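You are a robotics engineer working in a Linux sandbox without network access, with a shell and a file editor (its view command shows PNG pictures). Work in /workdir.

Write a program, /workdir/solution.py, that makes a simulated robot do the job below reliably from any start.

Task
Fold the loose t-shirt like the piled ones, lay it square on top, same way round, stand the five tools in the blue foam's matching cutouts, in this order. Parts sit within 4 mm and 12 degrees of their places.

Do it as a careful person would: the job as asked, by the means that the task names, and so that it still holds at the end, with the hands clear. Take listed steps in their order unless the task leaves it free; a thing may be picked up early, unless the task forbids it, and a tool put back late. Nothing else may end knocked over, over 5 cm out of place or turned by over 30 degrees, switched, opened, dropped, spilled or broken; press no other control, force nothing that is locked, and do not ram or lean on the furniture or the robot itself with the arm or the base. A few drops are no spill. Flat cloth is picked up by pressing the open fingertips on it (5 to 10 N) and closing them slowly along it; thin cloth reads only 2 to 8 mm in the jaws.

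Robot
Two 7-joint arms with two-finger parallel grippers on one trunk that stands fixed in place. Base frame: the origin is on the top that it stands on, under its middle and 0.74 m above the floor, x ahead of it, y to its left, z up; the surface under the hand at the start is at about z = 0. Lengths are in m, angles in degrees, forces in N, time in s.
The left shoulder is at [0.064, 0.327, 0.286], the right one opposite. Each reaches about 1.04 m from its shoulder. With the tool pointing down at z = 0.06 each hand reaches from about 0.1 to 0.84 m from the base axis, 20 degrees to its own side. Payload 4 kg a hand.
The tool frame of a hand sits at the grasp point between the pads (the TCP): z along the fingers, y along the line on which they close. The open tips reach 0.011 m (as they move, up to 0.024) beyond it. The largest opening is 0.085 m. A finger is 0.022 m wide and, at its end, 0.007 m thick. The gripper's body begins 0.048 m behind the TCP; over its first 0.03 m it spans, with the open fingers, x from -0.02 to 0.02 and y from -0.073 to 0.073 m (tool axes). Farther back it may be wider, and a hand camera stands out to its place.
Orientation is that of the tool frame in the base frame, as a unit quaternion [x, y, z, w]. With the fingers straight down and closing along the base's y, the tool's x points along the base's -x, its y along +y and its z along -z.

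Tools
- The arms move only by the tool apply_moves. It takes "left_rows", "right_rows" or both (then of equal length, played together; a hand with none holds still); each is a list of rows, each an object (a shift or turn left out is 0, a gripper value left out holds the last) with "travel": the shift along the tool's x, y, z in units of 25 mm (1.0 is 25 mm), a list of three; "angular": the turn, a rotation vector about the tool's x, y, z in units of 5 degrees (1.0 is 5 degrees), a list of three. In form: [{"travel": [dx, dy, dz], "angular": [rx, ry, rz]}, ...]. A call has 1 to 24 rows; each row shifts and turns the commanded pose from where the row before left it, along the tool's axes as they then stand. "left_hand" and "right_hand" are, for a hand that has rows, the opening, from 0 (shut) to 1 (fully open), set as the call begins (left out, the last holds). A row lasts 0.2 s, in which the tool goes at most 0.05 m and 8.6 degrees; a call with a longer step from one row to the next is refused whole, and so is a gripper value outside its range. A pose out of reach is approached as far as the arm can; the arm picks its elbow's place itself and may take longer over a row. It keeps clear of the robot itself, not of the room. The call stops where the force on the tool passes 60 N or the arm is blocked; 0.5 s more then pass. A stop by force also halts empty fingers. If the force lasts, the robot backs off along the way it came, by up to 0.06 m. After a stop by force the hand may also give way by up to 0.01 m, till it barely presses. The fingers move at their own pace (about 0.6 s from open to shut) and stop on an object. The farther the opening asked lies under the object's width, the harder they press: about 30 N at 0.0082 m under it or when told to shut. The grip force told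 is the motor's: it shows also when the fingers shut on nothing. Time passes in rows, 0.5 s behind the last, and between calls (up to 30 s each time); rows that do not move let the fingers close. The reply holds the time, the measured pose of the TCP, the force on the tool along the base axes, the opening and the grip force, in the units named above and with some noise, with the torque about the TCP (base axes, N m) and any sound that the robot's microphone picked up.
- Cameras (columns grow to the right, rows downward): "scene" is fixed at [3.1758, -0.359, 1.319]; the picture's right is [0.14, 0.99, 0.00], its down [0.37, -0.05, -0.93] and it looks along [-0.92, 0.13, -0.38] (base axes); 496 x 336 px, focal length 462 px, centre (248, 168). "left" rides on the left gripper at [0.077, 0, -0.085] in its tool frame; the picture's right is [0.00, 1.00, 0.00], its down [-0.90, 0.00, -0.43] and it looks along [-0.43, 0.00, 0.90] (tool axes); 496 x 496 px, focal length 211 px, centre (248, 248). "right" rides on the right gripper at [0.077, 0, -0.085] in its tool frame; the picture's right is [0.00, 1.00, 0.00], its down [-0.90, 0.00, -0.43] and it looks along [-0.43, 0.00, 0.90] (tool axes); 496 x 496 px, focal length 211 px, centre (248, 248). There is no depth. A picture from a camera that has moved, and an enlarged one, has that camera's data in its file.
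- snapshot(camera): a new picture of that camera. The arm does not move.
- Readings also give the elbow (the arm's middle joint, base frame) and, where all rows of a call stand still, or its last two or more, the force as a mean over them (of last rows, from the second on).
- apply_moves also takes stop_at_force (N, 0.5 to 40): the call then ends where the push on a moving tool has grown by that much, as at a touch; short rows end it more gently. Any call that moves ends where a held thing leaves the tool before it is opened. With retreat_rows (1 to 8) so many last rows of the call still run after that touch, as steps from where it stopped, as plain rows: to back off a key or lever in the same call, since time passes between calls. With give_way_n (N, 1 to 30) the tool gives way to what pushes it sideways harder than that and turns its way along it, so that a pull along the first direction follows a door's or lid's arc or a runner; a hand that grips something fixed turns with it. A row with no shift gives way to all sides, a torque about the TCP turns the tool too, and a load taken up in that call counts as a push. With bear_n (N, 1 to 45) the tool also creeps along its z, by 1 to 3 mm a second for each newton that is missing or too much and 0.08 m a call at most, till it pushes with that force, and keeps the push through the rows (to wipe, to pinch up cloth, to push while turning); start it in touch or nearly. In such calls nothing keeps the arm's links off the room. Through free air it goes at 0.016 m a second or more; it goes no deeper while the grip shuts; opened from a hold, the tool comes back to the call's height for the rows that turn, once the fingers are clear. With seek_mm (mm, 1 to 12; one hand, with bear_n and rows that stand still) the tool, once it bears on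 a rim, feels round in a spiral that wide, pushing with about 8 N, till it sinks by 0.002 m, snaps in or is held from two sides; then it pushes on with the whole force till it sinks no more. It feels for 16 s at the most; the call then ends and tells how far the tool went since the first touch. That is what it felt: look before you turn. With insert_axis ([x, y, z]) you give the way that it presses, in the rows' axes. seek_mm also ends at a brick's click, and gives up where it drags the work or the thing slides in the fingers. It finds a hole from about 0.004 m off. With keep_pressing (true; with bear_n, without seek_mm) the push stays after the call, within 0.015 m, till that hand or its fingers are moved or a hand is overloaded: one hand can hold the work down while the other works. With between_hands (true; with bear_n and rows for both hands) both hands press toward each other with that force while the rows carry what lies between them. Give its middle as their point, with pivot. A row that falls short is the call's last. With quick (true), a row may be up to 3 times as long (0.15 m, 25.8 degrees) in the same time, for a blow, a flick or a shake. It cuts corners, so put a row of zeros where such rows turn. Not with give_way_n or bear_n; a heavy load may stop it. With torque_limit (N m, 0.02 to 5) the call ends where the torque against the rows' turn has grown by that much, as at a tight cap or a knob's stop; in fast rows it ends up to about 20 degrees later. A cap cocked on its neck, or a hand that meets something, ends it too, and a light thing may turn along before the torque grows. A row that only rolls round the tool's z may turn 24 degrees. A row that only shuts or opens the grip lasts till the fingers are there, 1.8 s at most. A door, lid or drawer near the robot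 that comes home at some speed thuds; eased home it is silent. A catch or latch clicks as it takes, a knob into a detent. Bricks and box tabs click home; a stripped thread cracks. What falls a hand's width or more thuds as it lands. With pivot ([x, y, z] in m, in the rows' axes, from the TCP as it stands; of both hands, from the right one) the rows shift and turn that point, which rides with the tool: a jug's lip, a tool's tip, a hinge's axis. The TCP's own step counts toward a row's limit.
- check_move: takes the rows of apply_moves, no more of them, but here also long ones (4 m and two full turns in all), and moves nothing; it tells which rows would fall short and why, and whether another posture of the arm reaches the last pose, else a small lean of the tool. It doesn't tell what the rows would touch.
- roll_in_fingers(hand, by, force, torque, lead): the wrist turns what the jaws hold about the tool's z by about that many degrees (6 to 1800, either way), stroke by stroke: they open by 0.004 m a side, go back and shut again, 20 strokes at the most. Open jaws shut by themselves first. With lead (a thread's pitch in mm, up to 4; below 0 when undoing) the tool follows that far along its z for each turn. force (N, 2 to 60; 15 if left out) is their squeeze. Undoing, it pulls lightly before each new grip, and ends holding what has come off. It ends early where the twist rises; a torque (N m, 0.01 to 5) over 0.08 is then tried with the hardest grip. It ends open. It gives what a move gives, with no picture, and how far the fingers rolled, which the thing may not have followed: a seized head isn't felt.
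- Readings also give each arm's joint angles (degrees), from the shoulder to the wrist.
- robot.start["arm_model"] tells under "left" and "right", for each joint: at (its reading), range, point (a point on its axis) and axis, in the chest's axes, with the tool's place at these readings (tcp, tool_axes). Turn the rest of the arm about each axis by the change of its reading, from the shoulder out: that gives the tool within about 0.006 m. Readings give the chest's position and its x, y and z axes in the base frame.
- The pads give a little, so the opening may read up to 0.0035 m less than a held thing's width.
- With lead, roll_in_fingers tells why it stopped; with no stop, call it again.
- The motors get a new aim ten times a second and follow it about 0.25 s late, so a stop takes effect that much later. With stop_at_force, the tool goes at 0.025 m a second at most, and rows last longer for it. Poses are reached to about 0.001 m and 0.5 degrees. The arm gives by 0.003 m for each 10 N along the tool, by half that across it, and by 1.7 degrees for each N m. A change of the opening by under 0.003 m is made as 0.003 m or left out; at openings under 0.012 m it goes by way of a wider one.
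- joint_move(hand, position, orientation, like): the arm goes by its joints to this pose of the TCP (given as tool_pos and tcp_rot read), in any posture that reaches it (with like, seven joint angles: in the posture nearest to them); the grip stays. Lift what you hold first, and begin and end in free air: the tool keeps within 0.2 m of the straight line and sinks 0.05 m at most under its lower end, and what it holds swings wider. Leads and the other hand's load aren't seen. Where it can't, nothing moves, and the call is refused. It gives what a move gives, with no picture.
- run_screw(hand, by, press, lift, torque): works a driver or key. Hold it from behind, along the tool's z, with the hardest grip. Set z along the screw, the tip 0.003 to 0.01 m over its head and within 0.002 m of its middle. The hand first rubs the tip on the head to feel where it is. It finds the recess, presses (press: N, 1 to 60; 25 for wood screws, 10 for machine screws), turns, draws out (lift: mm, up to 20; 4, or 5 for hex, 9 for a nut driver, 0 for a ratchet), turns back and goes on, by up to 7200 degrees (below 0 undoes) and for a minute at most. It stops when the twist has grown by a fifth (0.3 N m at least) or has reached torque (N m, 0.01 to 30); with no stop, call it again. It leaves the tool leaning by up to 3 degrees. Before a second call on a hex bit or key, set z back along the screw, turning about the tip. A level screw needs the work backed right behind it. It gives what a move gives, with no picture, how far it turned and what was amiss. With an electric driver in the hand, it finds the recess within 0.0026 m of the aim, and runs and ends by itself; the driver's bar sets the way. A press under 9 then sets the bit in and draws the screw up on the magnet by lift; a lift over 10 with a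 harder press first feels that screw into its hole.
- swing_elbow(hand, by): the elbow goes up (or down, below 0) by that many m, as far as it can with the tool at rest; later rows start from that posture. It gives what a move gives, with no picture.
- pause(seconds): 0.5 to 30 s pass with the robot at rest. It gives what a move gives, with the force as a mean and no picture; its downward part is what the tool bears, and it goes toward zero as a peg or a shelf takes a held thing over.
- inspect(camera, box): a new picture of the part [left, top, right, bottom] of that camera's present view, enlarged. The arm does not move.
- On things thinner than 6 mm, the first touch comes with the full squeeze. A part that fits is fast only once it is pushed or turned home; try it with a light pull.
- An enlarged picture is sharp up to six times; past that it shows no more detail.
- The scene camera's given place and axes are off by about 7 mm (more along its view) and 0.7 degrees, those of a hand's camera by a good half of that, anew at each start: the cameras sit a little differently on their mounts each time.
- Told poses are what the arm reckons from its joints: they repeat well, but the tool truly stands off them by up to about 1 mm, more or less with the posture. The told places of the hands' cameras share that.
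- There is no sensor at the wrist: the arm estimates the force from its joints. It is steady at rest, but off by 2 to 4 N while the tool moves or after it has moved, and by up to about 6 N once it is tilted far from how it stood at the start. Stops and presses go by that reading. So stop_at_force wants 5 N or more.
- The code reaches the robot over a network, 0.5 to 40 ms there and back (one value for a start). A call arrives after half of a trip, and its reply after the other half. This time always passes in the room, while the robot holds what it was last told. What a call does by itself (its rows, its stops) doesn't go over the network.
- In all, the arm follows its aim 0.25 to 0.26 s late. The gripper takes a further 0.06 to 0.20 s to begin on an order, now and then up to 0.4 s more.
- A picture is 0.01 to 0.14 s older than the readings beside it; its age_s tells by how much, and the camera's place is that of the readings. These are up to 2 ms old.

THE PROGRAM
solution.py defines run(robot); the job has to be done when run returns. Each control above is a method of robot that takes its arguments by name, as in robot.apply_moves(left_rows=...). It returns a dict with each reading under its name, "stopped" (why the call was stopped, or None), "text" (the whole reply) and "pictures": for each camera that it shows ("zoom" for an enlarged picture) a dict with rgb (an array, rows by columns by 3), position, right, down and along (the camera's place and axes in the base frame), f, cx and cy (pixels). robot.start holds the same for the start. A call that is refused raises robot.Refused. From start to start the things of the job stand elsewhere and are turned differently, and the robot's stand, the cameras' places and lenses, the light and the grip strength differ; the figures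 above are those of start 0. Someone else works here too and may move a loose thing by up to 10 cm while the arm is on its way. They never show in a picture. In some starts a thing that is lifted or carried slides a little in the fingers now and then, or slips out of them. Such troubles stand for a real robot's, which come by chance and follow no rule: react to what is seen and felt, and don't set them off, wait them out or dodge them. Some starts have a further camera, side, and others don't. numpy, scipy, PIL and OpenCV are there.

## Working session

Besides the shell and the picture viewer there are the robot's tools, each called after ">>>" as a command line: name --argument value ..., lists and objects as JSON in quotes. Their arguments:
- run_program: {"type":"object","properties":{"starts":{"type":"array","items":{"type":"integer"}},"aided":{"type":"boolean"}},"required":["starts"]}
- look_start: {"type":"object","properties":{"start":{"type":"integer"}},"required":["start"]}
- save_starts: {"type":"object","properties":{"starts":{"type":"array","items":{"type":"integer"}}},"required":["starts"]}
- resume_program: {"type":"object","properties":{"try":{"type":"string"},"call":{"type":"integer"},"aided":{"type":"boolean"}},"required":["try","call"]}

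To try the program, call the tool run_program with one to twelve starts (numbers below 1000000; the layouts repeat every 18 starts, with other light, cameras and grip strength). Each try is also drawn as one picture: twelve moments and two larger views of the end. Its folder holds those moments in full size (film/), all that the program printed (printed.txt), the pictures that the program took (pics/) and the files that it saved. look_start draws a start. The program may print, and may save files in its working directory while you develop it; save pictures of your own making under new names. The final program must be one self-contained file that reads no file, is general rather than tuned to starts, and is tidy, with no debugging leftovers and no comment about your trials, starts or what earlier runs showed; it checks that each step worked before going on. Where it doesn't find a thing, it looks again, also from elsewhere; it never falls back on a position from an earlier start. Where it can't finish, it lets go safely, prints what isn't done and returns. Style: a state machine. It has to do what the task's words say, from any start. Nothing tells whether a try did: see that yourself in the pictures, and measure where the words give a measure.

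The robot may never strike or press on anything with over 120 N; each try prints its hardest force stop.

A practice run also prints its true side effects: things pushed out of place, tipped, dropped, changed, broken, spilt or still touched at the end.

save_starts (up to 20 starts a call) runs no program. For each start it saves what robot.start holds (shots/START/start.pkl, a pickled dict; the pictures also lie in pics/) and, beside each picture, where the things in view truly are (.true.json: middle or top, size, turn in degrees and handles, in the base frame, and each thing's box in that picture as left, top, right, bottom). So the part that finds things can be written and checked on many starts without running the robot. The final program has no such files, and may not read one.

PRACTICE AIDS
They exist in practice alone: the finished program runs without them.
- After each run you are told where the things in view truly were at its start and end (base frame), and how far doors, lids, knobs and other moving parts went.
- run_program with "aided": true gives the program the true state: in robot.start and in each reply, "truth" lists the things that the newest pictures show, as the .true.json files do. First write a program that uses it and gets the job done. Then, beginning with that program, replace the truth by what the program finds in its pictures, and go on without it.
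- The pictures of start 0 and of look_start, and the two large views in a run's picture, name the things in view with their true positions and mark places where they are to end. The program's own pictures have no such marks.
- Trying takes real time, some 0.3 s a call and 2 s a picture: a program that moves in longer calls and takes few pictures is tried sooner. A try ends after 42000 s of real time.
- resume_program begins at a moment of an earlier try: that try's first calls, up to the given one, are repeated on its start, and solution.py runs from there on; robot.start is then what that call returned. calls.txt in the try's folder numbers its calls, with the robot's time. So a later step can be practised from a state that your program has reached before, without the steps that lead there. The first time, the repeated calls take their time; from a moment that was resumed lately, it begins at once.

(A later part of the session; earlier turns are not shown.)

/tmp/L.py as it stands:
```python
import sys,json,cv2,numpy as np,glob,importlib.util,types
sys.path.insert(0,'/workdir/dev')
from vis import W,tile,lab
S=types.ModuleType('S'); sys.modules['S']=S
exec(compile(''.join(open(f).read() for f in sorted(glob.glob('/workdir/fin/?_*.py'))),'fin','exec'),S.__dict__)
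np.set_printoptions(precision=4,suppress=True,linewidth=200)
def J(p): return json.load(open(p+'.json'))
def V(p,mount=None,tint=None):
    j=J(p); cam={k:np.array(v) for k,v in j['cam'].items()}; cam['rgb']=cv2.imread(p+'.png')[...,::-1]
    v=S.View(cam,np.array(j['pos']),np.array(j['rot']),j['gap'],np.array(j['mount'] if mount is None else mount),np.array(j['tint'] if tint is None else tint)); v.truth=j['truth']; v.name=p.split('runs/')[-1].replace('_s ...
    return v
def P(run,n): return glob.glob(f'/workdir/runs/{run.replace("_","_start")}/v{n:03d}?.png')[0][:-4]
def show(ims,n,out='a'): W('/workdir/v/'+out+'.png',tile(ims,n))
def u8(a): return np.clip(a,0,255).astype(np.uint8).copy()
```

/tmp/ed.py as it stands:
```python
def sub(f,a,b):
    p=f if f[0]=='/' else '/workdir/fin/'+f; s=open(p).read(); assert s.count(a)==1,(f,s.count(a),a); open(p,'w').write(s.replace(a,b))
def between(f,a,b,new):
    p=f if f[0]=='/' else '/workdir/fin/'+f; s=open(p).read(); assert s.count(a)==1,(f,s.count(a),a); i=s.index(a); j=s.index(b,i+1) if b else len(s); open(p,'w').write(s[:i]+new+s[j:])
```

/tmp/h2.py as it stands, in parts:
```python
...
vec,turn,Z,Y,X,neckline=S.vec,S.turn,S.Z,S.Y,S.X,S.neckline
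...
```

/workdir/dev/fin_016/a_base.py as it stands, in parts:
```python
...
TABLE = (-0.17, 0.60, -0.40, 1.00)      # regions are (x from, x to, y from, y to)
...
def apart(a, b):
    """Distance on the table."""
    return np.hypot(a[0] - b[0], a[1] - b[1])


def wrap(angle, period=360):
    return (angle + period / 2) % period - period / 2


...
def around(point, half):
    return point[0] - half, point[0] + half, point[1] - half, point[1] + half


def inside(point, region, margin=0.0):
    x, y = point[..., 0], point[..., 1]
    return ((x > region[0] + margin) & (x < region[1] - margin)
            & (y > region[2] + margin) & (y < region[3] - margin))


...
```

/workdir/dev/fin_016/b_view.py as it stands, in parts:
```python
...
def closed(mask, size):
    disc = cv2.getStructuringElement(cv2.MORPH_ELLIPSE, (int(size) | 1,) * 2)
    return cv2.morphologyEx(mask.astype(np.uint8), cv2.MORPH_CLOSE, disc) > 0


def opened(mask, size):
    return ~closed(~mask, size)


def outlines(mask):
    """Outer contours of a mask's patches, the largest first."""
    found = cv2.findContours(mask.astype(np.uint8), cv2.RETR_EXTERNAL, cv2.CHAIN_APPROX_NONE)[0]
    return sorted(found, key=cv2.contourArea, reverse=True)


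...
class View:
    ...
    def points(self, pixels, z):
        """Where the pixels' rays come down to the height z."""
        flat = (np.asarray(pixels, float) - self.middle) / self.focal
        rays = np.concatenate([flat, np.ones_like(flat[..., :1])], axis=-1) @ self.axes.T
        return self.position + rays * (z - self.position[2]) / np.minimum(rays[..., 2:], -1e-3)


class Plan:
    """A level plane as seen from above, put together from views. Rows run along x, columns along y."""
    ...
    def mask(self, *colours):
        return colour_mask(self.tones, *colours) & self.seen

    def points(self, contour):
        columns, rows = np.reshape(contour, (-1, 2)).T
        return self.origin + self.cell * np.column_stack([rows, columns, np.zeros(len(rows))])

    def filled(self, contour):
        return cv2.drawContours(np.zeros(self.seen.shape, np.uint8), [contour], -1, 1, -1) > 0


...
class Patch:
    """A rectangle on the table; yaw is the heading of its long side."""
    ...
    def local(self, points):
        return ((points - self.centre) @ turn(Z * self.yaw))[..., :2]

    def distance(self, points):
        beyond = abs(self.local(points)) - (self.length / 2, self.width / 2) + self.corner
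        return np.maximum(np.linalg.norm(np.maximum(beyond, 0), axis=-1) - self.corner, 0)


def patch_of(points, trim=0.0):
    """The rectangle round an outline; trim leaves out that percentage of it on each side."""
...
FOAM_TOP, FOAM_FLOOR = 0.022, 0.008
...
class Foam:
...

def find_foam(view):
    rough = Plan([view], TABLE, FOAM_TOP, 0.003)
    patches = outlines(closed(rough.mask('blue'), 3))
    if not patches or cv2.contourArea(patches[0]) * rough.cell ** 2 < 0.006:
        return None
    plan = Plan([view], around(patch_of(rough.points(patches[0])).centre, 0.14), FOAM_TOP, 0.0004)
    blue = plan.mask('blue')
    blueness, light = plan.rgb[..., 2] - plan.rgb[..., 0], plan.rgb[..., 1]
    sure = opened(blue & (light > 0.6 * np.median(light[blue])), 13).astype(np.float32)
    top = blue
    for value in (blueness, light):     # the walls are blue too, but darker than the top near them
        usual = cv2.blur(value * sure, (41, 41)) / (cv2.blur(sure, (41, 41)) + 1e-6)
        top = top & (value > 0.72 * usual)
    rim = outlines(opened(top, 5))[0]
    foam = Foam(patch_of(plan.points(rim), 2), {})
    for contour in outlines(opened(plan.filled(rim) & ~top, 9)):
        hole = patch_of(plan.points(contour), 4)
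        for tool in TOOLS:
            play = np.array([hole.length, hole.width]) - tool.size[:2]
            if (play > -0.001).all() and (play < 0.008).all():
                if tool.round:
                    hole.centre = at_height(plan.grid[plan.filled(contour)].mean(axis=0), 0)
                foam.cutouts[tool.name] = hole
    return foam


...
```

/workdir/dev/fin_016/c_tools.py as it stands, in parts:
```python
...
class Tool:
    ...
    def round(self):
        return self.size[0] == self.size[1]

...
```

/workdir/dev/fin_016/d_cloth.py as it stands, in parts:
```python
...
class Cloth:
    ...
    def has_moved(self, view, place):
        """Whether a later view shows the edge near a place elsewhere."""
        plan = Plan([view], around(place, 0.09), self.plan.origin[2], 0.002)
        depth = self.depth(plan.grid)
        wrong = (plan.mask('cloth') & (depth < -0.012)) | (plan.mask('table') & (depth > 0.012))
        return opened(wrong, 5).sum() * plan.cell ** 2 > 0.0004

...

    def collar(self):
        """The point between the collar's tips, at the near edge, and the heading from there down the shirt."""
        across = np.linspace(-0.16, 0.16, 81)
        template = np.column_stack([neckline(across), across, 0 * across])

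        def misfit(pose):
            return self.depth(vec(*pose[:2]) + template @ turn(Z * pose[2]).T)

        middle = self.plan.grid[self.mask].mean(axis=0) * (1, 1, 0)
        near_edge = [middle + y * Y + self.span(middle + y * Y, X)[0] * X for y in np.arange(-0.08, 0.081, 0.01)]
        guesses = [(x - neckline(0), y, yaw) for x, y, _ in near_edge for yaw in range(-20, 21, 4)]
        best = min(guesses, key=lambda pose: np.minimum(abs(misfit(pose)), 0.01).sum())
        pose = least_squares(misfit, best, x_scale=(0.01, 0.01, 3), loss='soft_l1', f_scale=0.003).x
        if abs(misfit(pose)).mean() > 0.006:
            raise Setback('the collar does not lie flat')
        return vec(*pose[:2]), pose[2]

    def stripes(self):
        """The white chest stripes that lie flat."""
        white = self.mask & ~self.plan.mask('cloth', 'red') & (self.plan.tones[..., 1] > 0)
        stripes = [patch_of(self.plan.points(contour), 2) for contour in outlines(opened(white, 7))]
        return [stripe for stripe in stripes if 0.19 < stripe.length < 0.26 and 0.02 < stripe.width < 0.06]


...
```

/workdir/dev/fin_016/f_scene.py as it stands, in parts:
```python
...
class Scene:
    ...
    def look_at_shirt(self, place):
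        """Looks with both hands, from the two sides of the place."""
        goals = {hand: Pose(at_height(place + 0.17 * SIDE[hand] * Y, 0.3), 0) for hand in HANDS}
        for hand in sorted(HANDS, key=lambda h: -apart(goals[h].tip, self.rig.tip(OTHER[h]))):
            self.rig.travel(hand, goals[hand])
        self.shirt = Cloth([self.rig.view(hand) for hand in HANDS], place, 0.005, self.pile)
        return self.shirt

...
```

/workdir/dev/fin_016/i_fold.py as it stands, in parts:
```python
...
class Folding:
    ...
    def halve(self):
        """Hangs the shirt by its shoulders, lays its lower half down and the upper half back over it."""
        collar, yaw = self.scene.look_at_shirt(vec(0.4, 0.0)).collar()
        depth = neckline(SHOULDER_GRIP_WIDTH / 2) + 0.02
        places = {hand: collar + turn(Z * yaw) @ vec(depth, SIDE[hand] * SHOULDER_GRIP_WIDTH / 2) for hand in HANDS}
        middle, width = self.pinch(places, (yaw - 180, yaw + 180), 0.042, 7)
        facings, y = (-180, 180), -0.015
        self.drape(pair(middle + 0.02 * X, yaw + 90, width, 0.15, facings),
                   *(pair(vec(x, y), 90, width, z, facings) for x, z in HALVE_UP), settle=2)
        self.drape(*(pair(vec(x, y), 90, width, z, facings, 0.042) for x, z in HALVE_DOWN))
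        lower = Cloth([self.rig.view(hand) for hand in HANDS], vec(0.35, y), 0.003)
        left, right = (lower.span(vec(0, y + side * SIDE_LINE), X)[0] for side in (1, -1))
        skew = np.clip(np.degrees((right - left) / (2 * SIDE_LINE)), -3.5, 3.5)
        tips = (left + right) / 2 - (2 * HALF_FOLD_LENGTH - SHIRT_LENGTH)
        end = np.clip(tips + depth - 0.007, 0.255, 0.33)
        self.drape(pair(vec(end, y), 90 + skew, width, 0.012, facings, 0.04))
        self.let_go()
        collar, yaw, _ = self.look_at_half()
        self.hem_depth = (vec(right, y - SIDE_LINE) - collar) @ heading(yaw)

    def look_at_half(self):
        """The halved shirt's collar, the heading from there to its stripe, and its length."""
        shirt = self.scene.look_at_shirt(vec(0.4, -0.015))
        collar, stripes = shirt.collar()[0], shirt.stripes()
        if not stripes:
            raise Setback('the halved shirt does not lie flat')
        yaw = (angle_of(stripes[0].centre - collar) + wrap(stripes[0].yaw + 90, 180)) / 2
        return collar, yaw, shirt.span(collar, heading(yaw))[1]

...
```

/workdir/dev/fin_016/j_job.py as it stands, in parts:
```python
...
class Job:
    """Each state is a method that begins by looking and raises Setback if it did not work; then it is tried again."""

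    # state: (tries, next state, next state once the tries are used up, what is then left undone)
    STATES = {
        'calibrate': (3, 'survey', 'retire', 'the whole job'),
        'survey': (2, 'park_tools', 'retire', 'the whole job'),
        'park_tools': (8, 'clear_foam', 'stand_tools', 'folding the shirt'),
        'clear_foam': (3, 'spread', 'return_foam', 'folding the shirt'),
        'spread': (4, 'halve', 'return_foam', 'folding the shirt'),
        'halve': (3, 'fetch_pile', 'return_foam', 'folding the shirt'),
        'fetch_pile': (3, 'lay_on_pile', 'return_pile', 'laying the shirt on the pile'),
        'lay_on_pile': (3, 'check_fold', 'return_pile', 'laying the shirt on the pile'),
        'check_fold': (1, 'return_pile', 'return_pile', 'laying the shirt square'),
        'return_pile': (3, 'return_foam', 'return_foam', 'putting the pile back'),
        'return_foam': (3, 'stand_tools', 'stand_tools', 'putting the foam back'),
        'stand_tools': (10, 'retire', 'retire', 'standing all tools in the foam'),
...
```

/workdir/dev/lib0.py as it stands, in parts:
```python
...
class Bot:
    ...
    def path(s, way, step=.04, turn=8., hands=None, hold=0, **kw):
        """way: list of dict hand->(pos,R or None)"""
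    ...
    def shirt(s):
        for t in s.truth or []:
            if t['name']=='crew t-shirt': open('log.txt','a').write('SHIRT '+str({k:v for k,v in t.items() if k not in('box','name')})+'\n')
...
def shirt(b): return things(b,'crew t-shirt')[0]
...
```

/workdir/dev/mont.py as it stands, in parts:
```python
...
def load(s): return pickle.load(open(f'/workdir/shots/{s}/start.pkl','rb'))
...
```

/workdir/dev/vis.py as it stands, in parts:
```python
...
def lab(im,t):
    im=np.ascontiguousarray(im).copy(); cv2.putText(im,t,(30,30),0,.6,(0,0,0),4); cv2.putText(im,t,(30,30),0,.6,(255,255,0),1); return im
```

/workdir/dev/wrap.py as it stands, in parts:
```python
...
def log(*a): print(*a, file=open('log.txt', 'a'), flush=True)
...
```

```bash
cd /workdir/runs; awk '/STATE stand_tools call 412/{f=1} f' 016_start1/log.txt | grep -v "^\[\|foam moved" | sed 's/np.float64//g; s/array//g' | awk '/touch/{printf "%s ", $2; next} {print}' | cut -c1-190 | sed -n 8,110p; cd /tmp; python3 - <<'EOF'
from L import *
ims=[]
for n in (395,397):
    v=V(P('016_1',n)); ims.append(u8(v.rgb)); f=S.find_foam(v); print(f and f.outline)
plan=S.Plan([v],S.around(S.vec(.312,-.104),.125),.022,.0005); ims.append(u8(plan.rgb))
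show([cv2.resize(i,(500,500)) for i in ims],3)
EOF
```

```text
   foam [ 0.3121 -0.103   0.    ] -90.0 {'jar': ([ 0.278 , -0.1586])} ([0.312, -0.104, 0.011], 90.0)
   spot jar v464 (([0.464 , 0.0086, 0.0285]), 'q', (0.9), 'stands') ('err', ([-1. ,  0.6, -7.5]), (-80.4), 'tilt', 0)
0.0021    spot jar v478 (([ 0.2799, -0.157 ,  0.0365]), 'q', (0.92), 'stands') ('err', ([ 0.9,  1. , -0.5]), (-78.0), 'tilt', 0)
   spot penlight v481 (([ 0.319 , -0.1157,  0.044 ]), 'q', (1.0), 'stands') ('err', ([-1. ,  0.3,  0. ]), (-23.0), 'tilt', 0)
0.0045    spot penlight v492 None ('err', None, None, 'tilt', 0)
SETBACK stand_tools the penlight is not in view
STATE stand_tools call 520
   spot padlock v523 (([0.555 , 0.9419, 0.038 ]), 'q', (0.77), 'stands') ('err', ([0. , 0.9, 0. ]), (-0.1), 'tilt', 0)
   foam [ 0.3119 -0.1029  0.    ] -90.0 {'penlight': ([ 0.3198, -0.1151])} ([0.312, -0.104, 0.011], 90.0)
SETBACK stand_tools the cutout for the padlock is not in view
STATE stand_tools call 528
   spot level v533 (([ 0.3583, -0.0678,  0.025 ]), 'q', (0.83), 'stands') ('err', ([ 0.3, -0.8,  0. ]), (0.2), 'tilt', 0)
0.0773    spot level v544 (([0.4829, 0.0258, 0.045 ]), 'q', (0.9), ([-1.,  0.,  0.])) ('err', ([ 17.9,  15.8, -49. ]), (-1.0), 'tilt', 0)
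0.0419    MOVED pocket level [0.459, 0.034, 0.197] [0.483, -0.032, 0.199] 28
   MOVED pocket level [0.483, -0.032, 0.199] [0.505, 0.0, 0.016] 90
   MOVED penlight [0.466, 0.011, 0.042] [0.463, 0.074, 0.019] 93
   TEXT ['heard: thud']
   spot level v556 None ('err', None, None, 'tilt', 90)
   spot level v559 (([ 0.5055, -0.0011,  0.009 ]), 'q', (0.93), ([0., 1., 0.])) ('err', ([ 0.5, -1.1, -7. ]), (0.9), 'tilt', 90)
   spot level v562 (([0.5031, 0.0015, 0.009 ]), 'q', (0.94), ([0., 1., 0.])) ('err', ([-1.9,  1.5, -7. ]), (-0.5), 'tilt', 90)
-0.0016    spot level v574 (([0.4682, 0.0135, 0.009 ]), 'q', (0.93), ([0., 1., 0.])) ('err', ([-0.8,  1.5, -7. ]), (-0.2), 'tilt', 90)
0.0266    MOVED pocket level [0.467, 0.011, 0.043] [0.468, -0.009, 0.016] 90
   spot level v586 (([ 0.4706, -0.0108,  0.009 ]), 'q', (0.92), ([0., 1., 0.])) ('err', ([ 2.6, -1.8, -7. ]), (0.5), 'tilt', 90)
-0.0016    spot level v598 (([0.4689, 0.0147, 0.009 ]), 'q', (0.93), ([0., 1., 0.])) ('err', ([-1.1,  1.7, -7. ]), (-0.1), 'tilt', 90)
0.0255    spot level v610 (([0.4706, 0.0016, 0.009 ]), 'q', (0.87), ([0., 1., 0.])) ('err', ([  3.6,  -2.4, -21. ]), (-1.8), 'tilt', 100)
-0.003    spot level v622 (([0.4691, 0.0156, 0.009 ]), 'q', (0.93), ([0., 1., 0.])) ('err', ([-0.9,  1.6, -7. ]), (-0.3), 'tilt', 90)
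0.0271    MOVED pocket level [0.466, 0.011, 0.043] [0.453, 0.013, 0.017] 90
   spot level v634 (([0.4516, 0.0117, 0.009 ]), 'q', (0.94), ([0., 1., 0.])) ('err', ([-1.4, -1.3, -7. ]), (0.5), 'tilt', 90)
-0.0011 SETBACK stand_tools the level does not come to stand
STATE stand_tools call 643
   spot tape v646 (([ 0.2805, -0.0592,  0.025 ]), 'q', (0.82), 'stands') ('err', ([0.5, 0.8, 0. ]), (-0.2), 'tilt', 0)
0.0058    spot tape v657 (([0.4002, 0.0752, 0.017 ]), 'q', (0.78), 'stands') ('err', ([-1.8, -0.8, -6. ]), (-0.6), 'tilt', 0)
   foam [ 0.3126 -0.1037  0.    ] -90.0 {'tape': ([ 0.2806, -0.0585]), 'level': ([ 0.358 , -0.0683]), 'penlight': ([ 0.3208, -0.1159])} ([0.312, -0.104, 0.011], 90.0)
   spot tape v664 (([0.4001, 0.0751, 0.017 ]), 'q', (0.78), 'stands') ('err', ([-1.9, -0.9, -6. ]), (-0.2), 'tilt', 0)
0.0164    spot tape v677 (([ 0.2813, -0.0575,  0.039 ]), 'q', (0.74), 'stands') ('err', ([0.3, 2.5, 7. ]), (0.2), 'tilt', 14)
   spot jar v680 (([ 0.2798, -0.1573,  0.0365]), 'q', (0.92), 'stands') ('err', ([ 0.8,  1.7, -0.5]), (-78.3), 'tilt', 0)
0.0241    spot jar v691 (([0.4597, 0.0061, 0.0285]), 'q', (0.75), 'stands') ('err', ([ -5.3,  -2.9, -24.5]), (-75.2), 'tilt', 0)
   foam [ 0.3124 -0.1037  0.    ] -90.0 {'level': ([ 0.3578, -0.0683]), 'jar': ([ 0.2781, -0.1592]), 'penlight': ([ 0.3205, -0.1158])} ([0.312, -0.104, 0.011], 90.0)
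   spot jar v698 (([0.4618, 0.0079, 0.0285]), 'q', (0.75), 'stands') ('err', ([ -3.2,  -1.1, -24.5]), (-74.0), 'tilt', 0)
0.0018    MOVED earplug jar [0.281, -0.157, 0.056] [0.271, -0.167, 0.038] 69
   spot jar v711 (([ 0.2709, -0.1648,  0.0365]), 'q', (0.54), 'stands') ('err', ([-0.1,  2.2, -1.5]), (82.0), 'tilt', 69)
SETBACK stand_tools the jar does not stand in its cutout
STATE stand_tools call 711
   spot penlight v714 None ('err', None, None, 'tilt', 93)
   spot penlight v717 (([0.4658, 0.0888, 0.0155]), 'q', (0.42), ([-1.,  0.,  0.])) ('err', ([ 2.8,  4.8, -3.5]), (-88.9), 'tilt', 93)
   spot penlight v720 (([0.4675, 0.0808, 0.0155]), 'q', (0.6), ([-1.,  0.,  0.])) ('err', ([ 4.5, -3.2, -3.5]), (86.3), 'tilt', 93)
0.0179    spot penlight v732 (([0.4299, 0.0595, 0.0155]), 'q', (0.58), ([-1.,  0.,  0.])) ('err', ([  2.9,   2.5, -15.5]), (-89.8), 'tilt', 114)
   MOVED penlight [0.427, 0.057, 0.031] [0.434, 0.063, 0.02] 94
   MOVED pocket level [0.466, 0.009, 0.016] [0.464, 0.0, 0.017] 91
0.014    MOVED pocket level [0.465, 0.001, 0.018] [0.461, -0.006, 0.016] 97
   MOVED penlight [0.435, 0.046, 0.033] [0.443, 0.041, 0.02] 93
   spot penlight v744 (([0.4456, 0.0444, 0.0155]), 'q', (0.65), ([-1.,  0.,  0.])) ('err', ([ 2.6,  3.4, -3.5]), (88.3), 'tilt', 93)
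   spot level v747 (([ 0.4614, -0.0068,  0.009 ]), 'q', (0.92), ([0., 1., 0.])) ('err', ([-0.6,  0.2, -8. ]), (0.2), 'tilt', 93)
SETBACK stand_tools the fingers came down on something at the level
STATE stand_tools call 751
   spot padlock v755 (([0.5549, 0.9423, 0.038 ]), 'q', (0.77), 'stands') ('err', ([-0.1,  1.3,  0. ]), (-0.2), 'tilt', 0)
   foam [ 0.3122 -0.1037  0.    ] -90.0 {'level': ([ 0.3576, -0.0683]), 'jar': ([ 0.2779, -0.1592]), 'penlight': ([ 0.3203, -0.1158])} ([0.312, -0.104, 0.011], 90.0)
SETBACK stand_tools the cutout for the padlock is not in view
STATE stand_tools call 760
   spot level v765 (([ 0.4619, -0.0033,  0.009 ]), 'q', (0.94), ([0., 1., 0.])) ('err', ([-0.1,  2.7, -8. ]), (0.2), 'tilt', 92)
   spot penlight v768 (([0.4434, 0.0523, 0.0155]), 'q', (0.63), ([-1.,  0.,  0.])) ('err', ([ 1.4,  3.3, -3.5]), (84.5), 'tilt', 93)
-0.0003    spot level v779 (([ 0.4642, -0.0084,  0.009 ]), 'q', (0.94), ([0., 1., 0.])) ('err', ([-0.8,  0.6, -8. ]), (0.7), 'tilt', 92)
-0.0023    spot level v791 (([0.4681, 0.0092, 0.009 ]), 'q', (0.94), ([0., 1., 0.])) ('err', ([ 2.1, -0.8, -7. ]), (-0.6), 'tilt', 90)
-0.0011    spot level v802 (([0.4663, 0.0127, 0.009 ]), 'q', (0.94), ([0., 1., 0.])) ('err', ([-1.7,  1.7, -7. ]), (0.1), 'tilt', 90)
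0.0021    spot level v814 (([0.4682, 0.0106, 0.009 ]), 'q', (0.94), ([0., 1., 0.])) ('err', ([ 2.2, -0.4, -7. ]), (0.3), 'tilt', 90)
-0.0015    spot level v825 (([0.4676, 0.0126, 0.009 ]), 'q', (0.94), ([0., 1., 0.])) ('err', ([-1.4,  0.6, -7. ]), (-0.0), 'tilt', 90)
-0.0014    spot level v837 (([0.468 , 0.0094, 0.009 ]), 'q', (0.95), ([0., 1., 0.])) ('err', ([ 2. , -0.6, -7. ]), (-0.4), 'tilt', 90)
-0.0015    spot level v848 (([0.4657, 0.0122, 0.009 ]), 'q', (0.94), ([0., 1., 0.])) ('err', ([-1.3,  1.2, -7. ]), (-0.2), 'tilt', 90)
-0.002    spot level v860 (([0.4689, 0.0095, 0.009 ]), 'q', (0.94), ([0., 1., 0.])) ('err', ([ 1.9, -0.5, -7. ]), (0.7), 'tilt', 90)
SETBACK stand_tools stopped in row 4 (right hand): the held thing left the tool; the commanded pose is now the measured one
STATE retire call 866
   T end {'centre': [0.46, -0.036, 0.013], 'corners': [[0.317, 0.172, 0.014], [0.327, -0.259, 0.005], [0.615, -0.276, 0.006], [0.588, 0.185, 0.018]], 'top_z': 0.063, 'own_corners': [[0.341, 
Patch(centre=array([ 0.3114, -0.1031,  0.    ]), yaw=np.float64(-89.75), length=np.float64(0.1898039717140569), width=np.float64(0.1427177529231917), corner=0.0)
Patch(centre=array([ 0.2945, -0.0792,  0.    ]), yaw=np.float64(-89.77173468470573), length=np.float64(0.14172668819812673), width=np.float64(0.10963412540901823), corner=0.0)
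```

View /workdir/v/a.png

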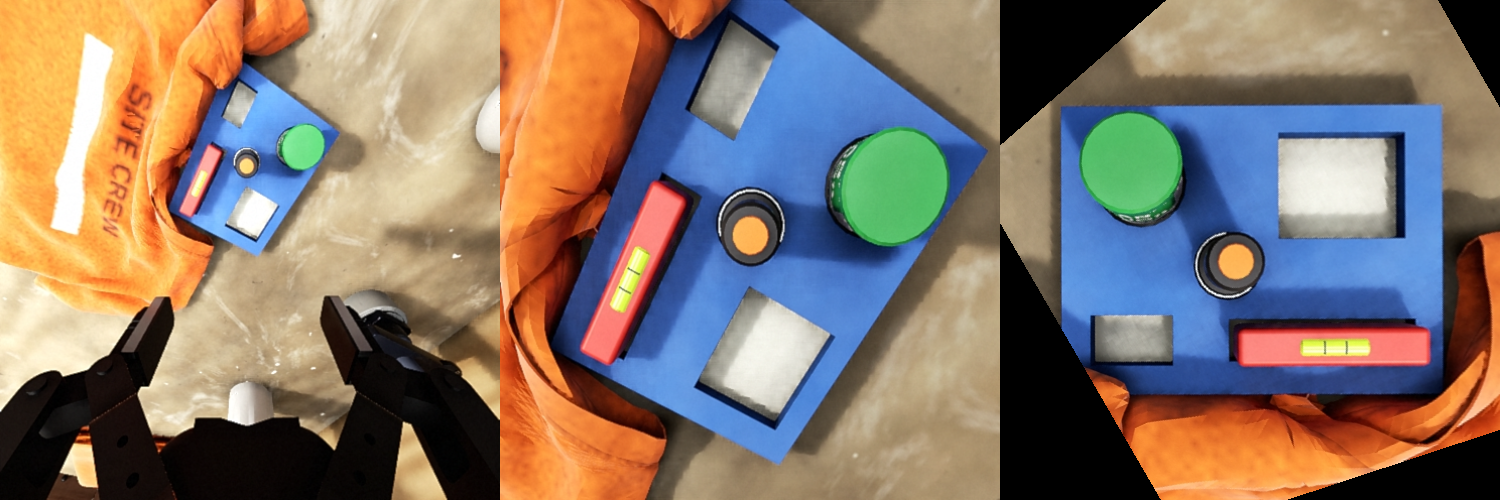

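```bash
cd /tmp; cat > ob.py <<'EOF'
from L import *
import os,re
ims=[]
for run in sys.argv[1:]:
    d=f'/workdir/runs/{run.replace("_","_start")}/'; L=open(d+'log.txt').read().split('\n')
    for l in L:
        if l.startswith('   oblique'): ims.append(lab(cv2.resize(u8(V(P(run,int(l.split()[1][1:]))).rgb)[:400],(496,400)),run))
    for w in ('wo','wend'):
        ims.append(cv2.resize(cv2.imread(d+w+'.png')[...,::-1],(496,400)) if os.path.exists(d+w+'.png') else np.zeros((400,496,3),np.uint8))
show(ims,4)
EOF
python3 ob.py 016_0 016_3 016_13 016_14; cat > pt.py <<'EOF'
from L import *
import re
for d in sorted(glob.glob(f'/workdir/runs/{sys.argv[1]}_start*')):
    L=open(d+'/log.txt').read().split('\n'); T=[l for l in L if l.startswith('   T packet')]
    if not T or not any(l.startswith('STATE check_fold') for l in L): continue
    t=eval(T[0][T[0].index('{'):]); s=[l for l in L if l.startswith('   slabs')][0]; s=eval(s[9:])[0]
    p=S.Patch(np.array(s['centre']),S.wrap(s['yaw']-90+87,180)-87,.372,.286)
    e=[l for l in L if l.startswith('   T end')]; e=e and eval(e[0][e[0].index('{'):])
    print(d[-6:],'top',t['top_z'],e and e['top_z'],'mid',(p.local(np.array(t['centre']))*1000).round(),'neck',(p.local(np.array(t['neck']))*1000).round(),'corners',[(*(p.local(np.array(c))*1000).round().astype(int).tolist(),int(c[2]*1000)) for c in t['corners']])
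EOF
python3 pt.py 016
```

```text
start0 top 0.09 0.09 mid [23.  5.] neck [-159.   -3.] corners [(-154, -133, 60), (182, -127, 55), (178, 123, 80), (-141, 149, 43)]
tart13 top 0.094 0.093 mid [21.  6.] neck [-162.    6.] corners [(-145, -139, 48), (182, -122, 69), (152, 148, 40), (-158, 134, 54)]
tart14 top 0.085 0.084 mid [19.  6.] neck [-164.    8.] corners [(-158, -135, 51), (174, -130, 67), (174, 119, 59), (-149, 150, 54)]
art187 top 0.093 0.093 mid [18. -7.] neck [-154.    5.] corners [(-130, -148, 41), (167, -132, 73), (141, 139, 48), (-137, 155, 47)]
start3 top 0.091 0.091 mid [28. -6.] neck [-154.   16.] corners [(-143, -138, 54), (153, -142, 39), (193, 130, 75), (-137, 150, 45)]
start4 top 0.105 0.104 mid [ 12. -10.] neck [-163.   -6.] corners [(-133, -156, 29), (164, -139, 49), (116, 144, 78), (-152, 147, 46)]
tart43 top 0.092 0.093 mid [18. -7.] neck [-159.    8.] corners [(-151, -127, 70), (147, -161, 38), (182, 127, 60), (-149, 145, 61)]
start5 top 0.089 0.089 mid [23.  7.] neck [-152.    4.] corners [(-142, -140, 64), (178, -132, 61), (150, 164, 45), (-140, 146, 53)]
start7 top 0.09 0.089 mid [20. -8.] neck [-147.    8.] corners [(-132, -145, 43), (149, -154, 27), (171, 129, 71), (-143, 149, 49)]
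start9 top 0.104 0.103 mid [20. -6.] neck [-157.   -2.] corners [(-125, -153, 45), (176, -119, 70), (150, 144, 80), (-142, 145, 41)]
```

View /workdir/v/a.png

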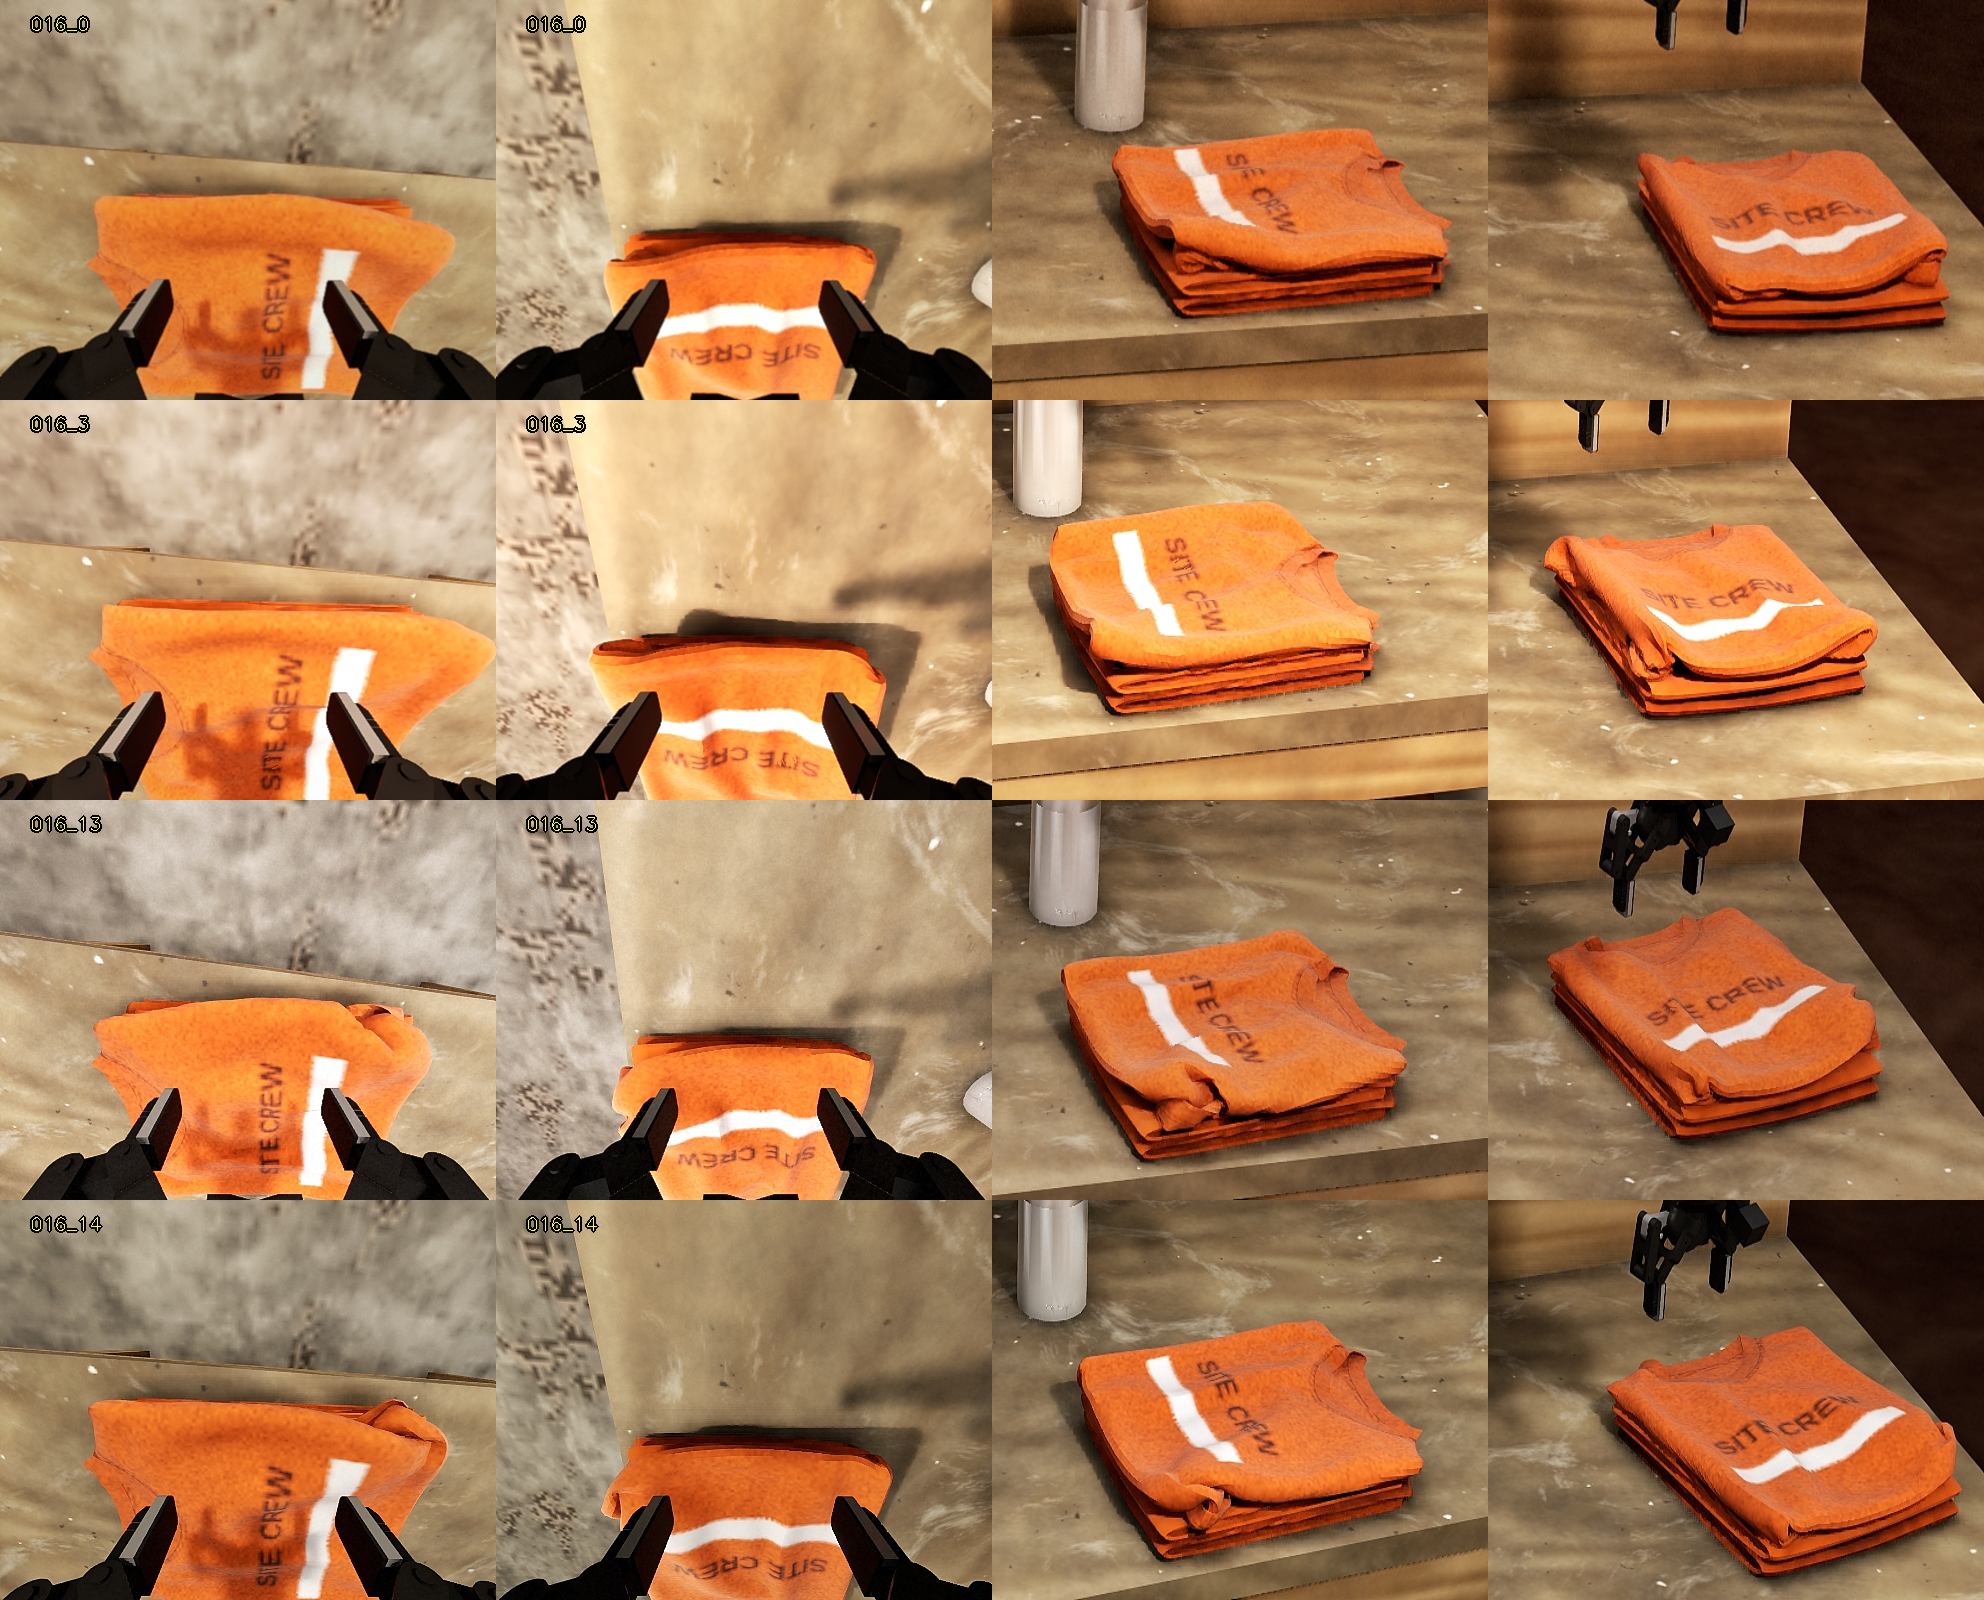

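```bash
cd /tmp; grep -c "TEXT.*short" /workdir/runs/016_start*/log.txt | tr '\n' ' '; cat > e2.py <<'EOF'
from ed import *
sub('d_cloth.py',"        return opened(wrong, 5).sum() * plan.cell ** 2 > 0.0004","        return opened(wrong & inside(plan.grid, TABLE), 5).sum() * plan.cell ** 2 > 0.0004")
sub('d_cloth.py',"    def collar(self):","    def collar(self, tolerance):")
sub('d_cloth.py',"mean() > 0.006:","mean() > tolerance:")
sub('i_fold.py',"look_at_shirt(vec(0.4, 0.0)).collar()","look_at_shirt(vec(0.4, 0.0)).collar(0.006)")
sub('i_fold.py',"shirt.collar()[0], shirt.stripes()","shirt.collar(0.012)[0], shirt.stripes()")
between('b_view.py','def find_foam(view):','    for contour in outlines(opened(plan.filled(rim)','''def find_foam(view):
    rough = Plan([view], TABLE, FOAM_TOP, 0.003)
    patches = outlines(closed(rough.mask('blue'), 3))
    if not patches or cv2.contourArea(patches[0]) * rough.cell ** 2 < 0.006:
        return None
    patch = patch_of(rough.points(patches[0]))
    plan = Plan([view], around(patch.centre, 0.14), FOAM_TOP, 0.0004)
    blue = plan.mask('blue') & (patch.distance(plan.grid) < 0.01)
    blueness, light = plan.rgb[..., 2] - plan.rgb[..., 0], plan.rgb[..., 1]
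    sure = opened(blue & (light > 0.6 * np.median(light[blue])), 13).astype(np.float32)
    top = blue
    for value in (blueness, light):     # the walls are blue too, but darker than the top near them
        usual = cv2.blur(value * sure, (41, 41)) / (cv2.blur(sure, (41, 41)) + 1e-6)
        top = top & (value > 0.72 * usual)
    whole = plan.filled(cv2.convexHull(np.vstack(outlines(opened(top, 7)))))
    foam = Foam(patch_of(plan.points(outlines(whole)[0]), 6), {})
''')
sub('b_view.py','opened(plan.filled(rim) & ~top, 9)','opened(whole & ~top, 9)')
EOF
python3 e2.py; cat > f2.py <<'EOF'
from L import *
import re,collections
res=[]
for d in sorted(glob.glob('/workdir/runs/01[56]_start*')):
    run=d.split('/')[-1].replace('_start','_'); n=0; out=[]
    js=sorted(glob.glob(d+'/v???[lr].json'))
    for j in js:
        a=json.load(open(j))
        if a['state'] not in ('survey','clear_foam','return_foam','stand_tools') or a['cam']['f']<400 or abs(a['pos'][2]-.224)>.012: continue
        t=[t for t in a['truth'] if 'foam' in t['name']]
        if not t or S.apart(t[0]['centre'],a['pos'])>.12: continue
        f=S.find_foam(V(j[:-5]))
        if not f: print(run,j[-10:],'none'); continue
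        e=(f.outline.centre-t[0]['centre'])[:2]*1000
        out.append([*e,S.wrap(f.outline.yaw-t[0]['yaw'],180),f.outline.length*1000,f.outline.width*1000,len(f.cutouts)])
    out=np.array(out); m=np.median(out,axis=0)
    print(run,len(out),m.round(1),'maxdev',abs(out-m).max(axis=0).round(1),out[:,5].astype(int))
EOF
timeout 550 python3 f2.py
```

```text
/workdir/runs/016_start0/log.txt:0 /workdir/runs/016_start1/log.txt:0 /workdir/runs/016_start13/log.txt:0 /workdir/runs/016_start14/log.txt:0 /workdir/runs/016_start187/log.txt:0 /workdir/runs/016_start2/log.txt:0 /workdir/runs/016_start3/log.txt:0 /workdir/runs/016_start4/log.txt:0 /workdir/runs/016_start43/log.txt:0 /workdir/runs/016_start5/log.txt:0 /workdir/runs/016_start7/log.txt:0 /workdir/runs/016_start9/log.txt:0 015_0 11 [ -1.7   0.1   0.  189.2 143.6   5. ] maxdev [0.6 1.5 0.6 0.9 0.7 4. ] [5 5 5 5 5 5 5 4 3 3 1]
015_1 12 [  0.4   0.9   0.  190.4 144.3   5. ] maxdev [0.8 0.4 0.6 0.6 0.7 4. ] [5 5 5 5 5 5 5 4 3 2 1 1]
015_13 11 [  0.5   0.3   0.  189.2 143.4   5. ] maxdev [0.5 1.6 0.2 0.8 1.  3. ] [5 5 5 5 5 5 5 5 4 2 2]
015_14 15 [  0.8  -0.3   0.  190.  144.    1. ] maxdev [0.7 1.2 0.2 0.5 0.4 4. ] [5 5 5 4 4 2 1 1 1 1 1 1 1 1 1]
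015_187 20 [  0.    0.3   0.  190.4 144.8   3. ] maxdev [0.5 0.7 0.2 0.8 1.2 2. ] [5 5 5 5 5 5 4 3 3 3 3 3 3 2 2 2 3 1 1 1]
015_2 11 [  0.2  -0.7   0.  190.  144.    5. ] maxdev [0.9 0.8 0.4 1.2 0.4 3. ] [5 5 5 5 5 5 5 5 4 2 2]
015_3 20 [  0.7  -1.   -0.2 190.1 144.2   2. ] maxdev [0.7 1.4 0.6 0.3 0.4 3. ] [5 5 5 5 5 5 5 3 2 2 2 1 1 1 1 1 1 1 1 1]
015_4 11 [  0.5   1.4  -0.1 190.3 144.3   5. ] maxdev [1.5 0.7 0.7 0.1 0.1 3. ] [5 5 5 5 5 5 5 4 3 2 3]
015_43 13 [  0.7  -0.1  -0.2 188.8 143.6   5. ] maxdev [1.5 0.9 0.2 1.  1.4 4. ] [5 5 5 5 5 5 5 5 4 4 2 2 1]
015_5 20 [ -1.5  -0.7   0.  188.4 143.2   2. ] maxdev [0.7 0.7 0.2 2.  1.2 3. ] [5 5 5 5 5 5 5 4 3 2 2 1 1 1 1 1 1 1 1 1]
015_7 11 [  1.1   0.4   0.2 188.9 143.2   5. ] maxdev [1.2 0.5 0.6 1.  0.9 4. ] [5 5 5 5 5 5 5 5 4 2 1]
015_9 19 [  0.6   0.1   0.2 189.6 144.    2. ] maxdev [ 0.5 31.3 89.6 45.1 15.7  3. ] [5 5 5 5 5 5 5 3 2 2 2 1 1 2 2 2 2 2 1]
016_0 12 [ -1.5  -0.    0.  189.4 143.6   5. ] maxdev [0.3 1.  0.2 0.6 0.4 4. ] [5 5 5 5 5 5 5 5 4 4 2 1]
016_1 18 [  0.4   0.7   0.  191.2 144.8   3. ] maxdev [0.7 1.2 0.2 1.2 1.2 2. ] [5 5 5 5 5 4 4 3 3 2 2 1 1 1 2 3 3 3]
016_13 12 [  0.2   0.2   0.  189.2 143.6   5. ] maxdev [0.5 1.  0.3 0.8 0.9 3. ] [5 5 5 5 5 5 5 5 4 3 3 2]
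016_14 11 [  0.7  -0.3   0.2 190.5 144.4   5. ] maxdev [0.7 0.8 0.5 0.5 0.4 4. ] [5 5 5 5 5 5 5 4 3 3 1]
016_187 17 [ -0.6   0.1  -0.2 190.  144.2   3. ] maxdev [0.4 0.8 0.7 0.6 0.4 2. ] [5 5 5 5 5 5 5 4 3 3 1 1 1 1 1 1 1]
016_2 12 [  0.2  -0.7  -0.2 190.1 144.1   5. ] maxdev [2.  0.8 0.2 1.3 0.9 4. ] [5 5 5 5 5 5 5 5 4 3 2 1]
016_3 11 [  0.5  -0.3   0.  189.2 143.6   5. ] maxdev [0.5 0.8 0.3 0.8 0.8 4. ] [5 5 5 5 5 5 5 3 2 2 1]
016_4 11 [  0.2   1.4   0.2 189.6 143.7   5. ] maxdev [1.4 0.9 0.2 0.8 0.2 3. ] [5 5 5 5 5 5 5 5 4 2 3]
016_43 11 [  0.3  -0.2   0.  189.6 143.6   5. ] maxdev [0.9 0.4 0.2 0.5 0.4 4. ] [5 5 5 5 5 5 5 4 3 3 1]
016_5 11 [ -1.8  -0.7  -0.2 190.4 144.3   5. ] maxdev [1.3 0.5 0.2 2.4 1.1 4. ] [5 5 5 5 5 5 5 4 3 2 1]
016_7 11 [  1.3   0.8   0.2 189.1 143.4   5. ] maxdev [0.8 0.6 0.2 0.2 0.2 4. ] [5 5 5 5 5 5 5 5 3 2 1]
016_9 11 [  0.3   0.5   0.4 190.2 144.3   5. ] maxdev [0.4 1.2 0.4 0.8 0.5 4. ] [5 5 5 5 5 5 5 3 2 2 1]
```

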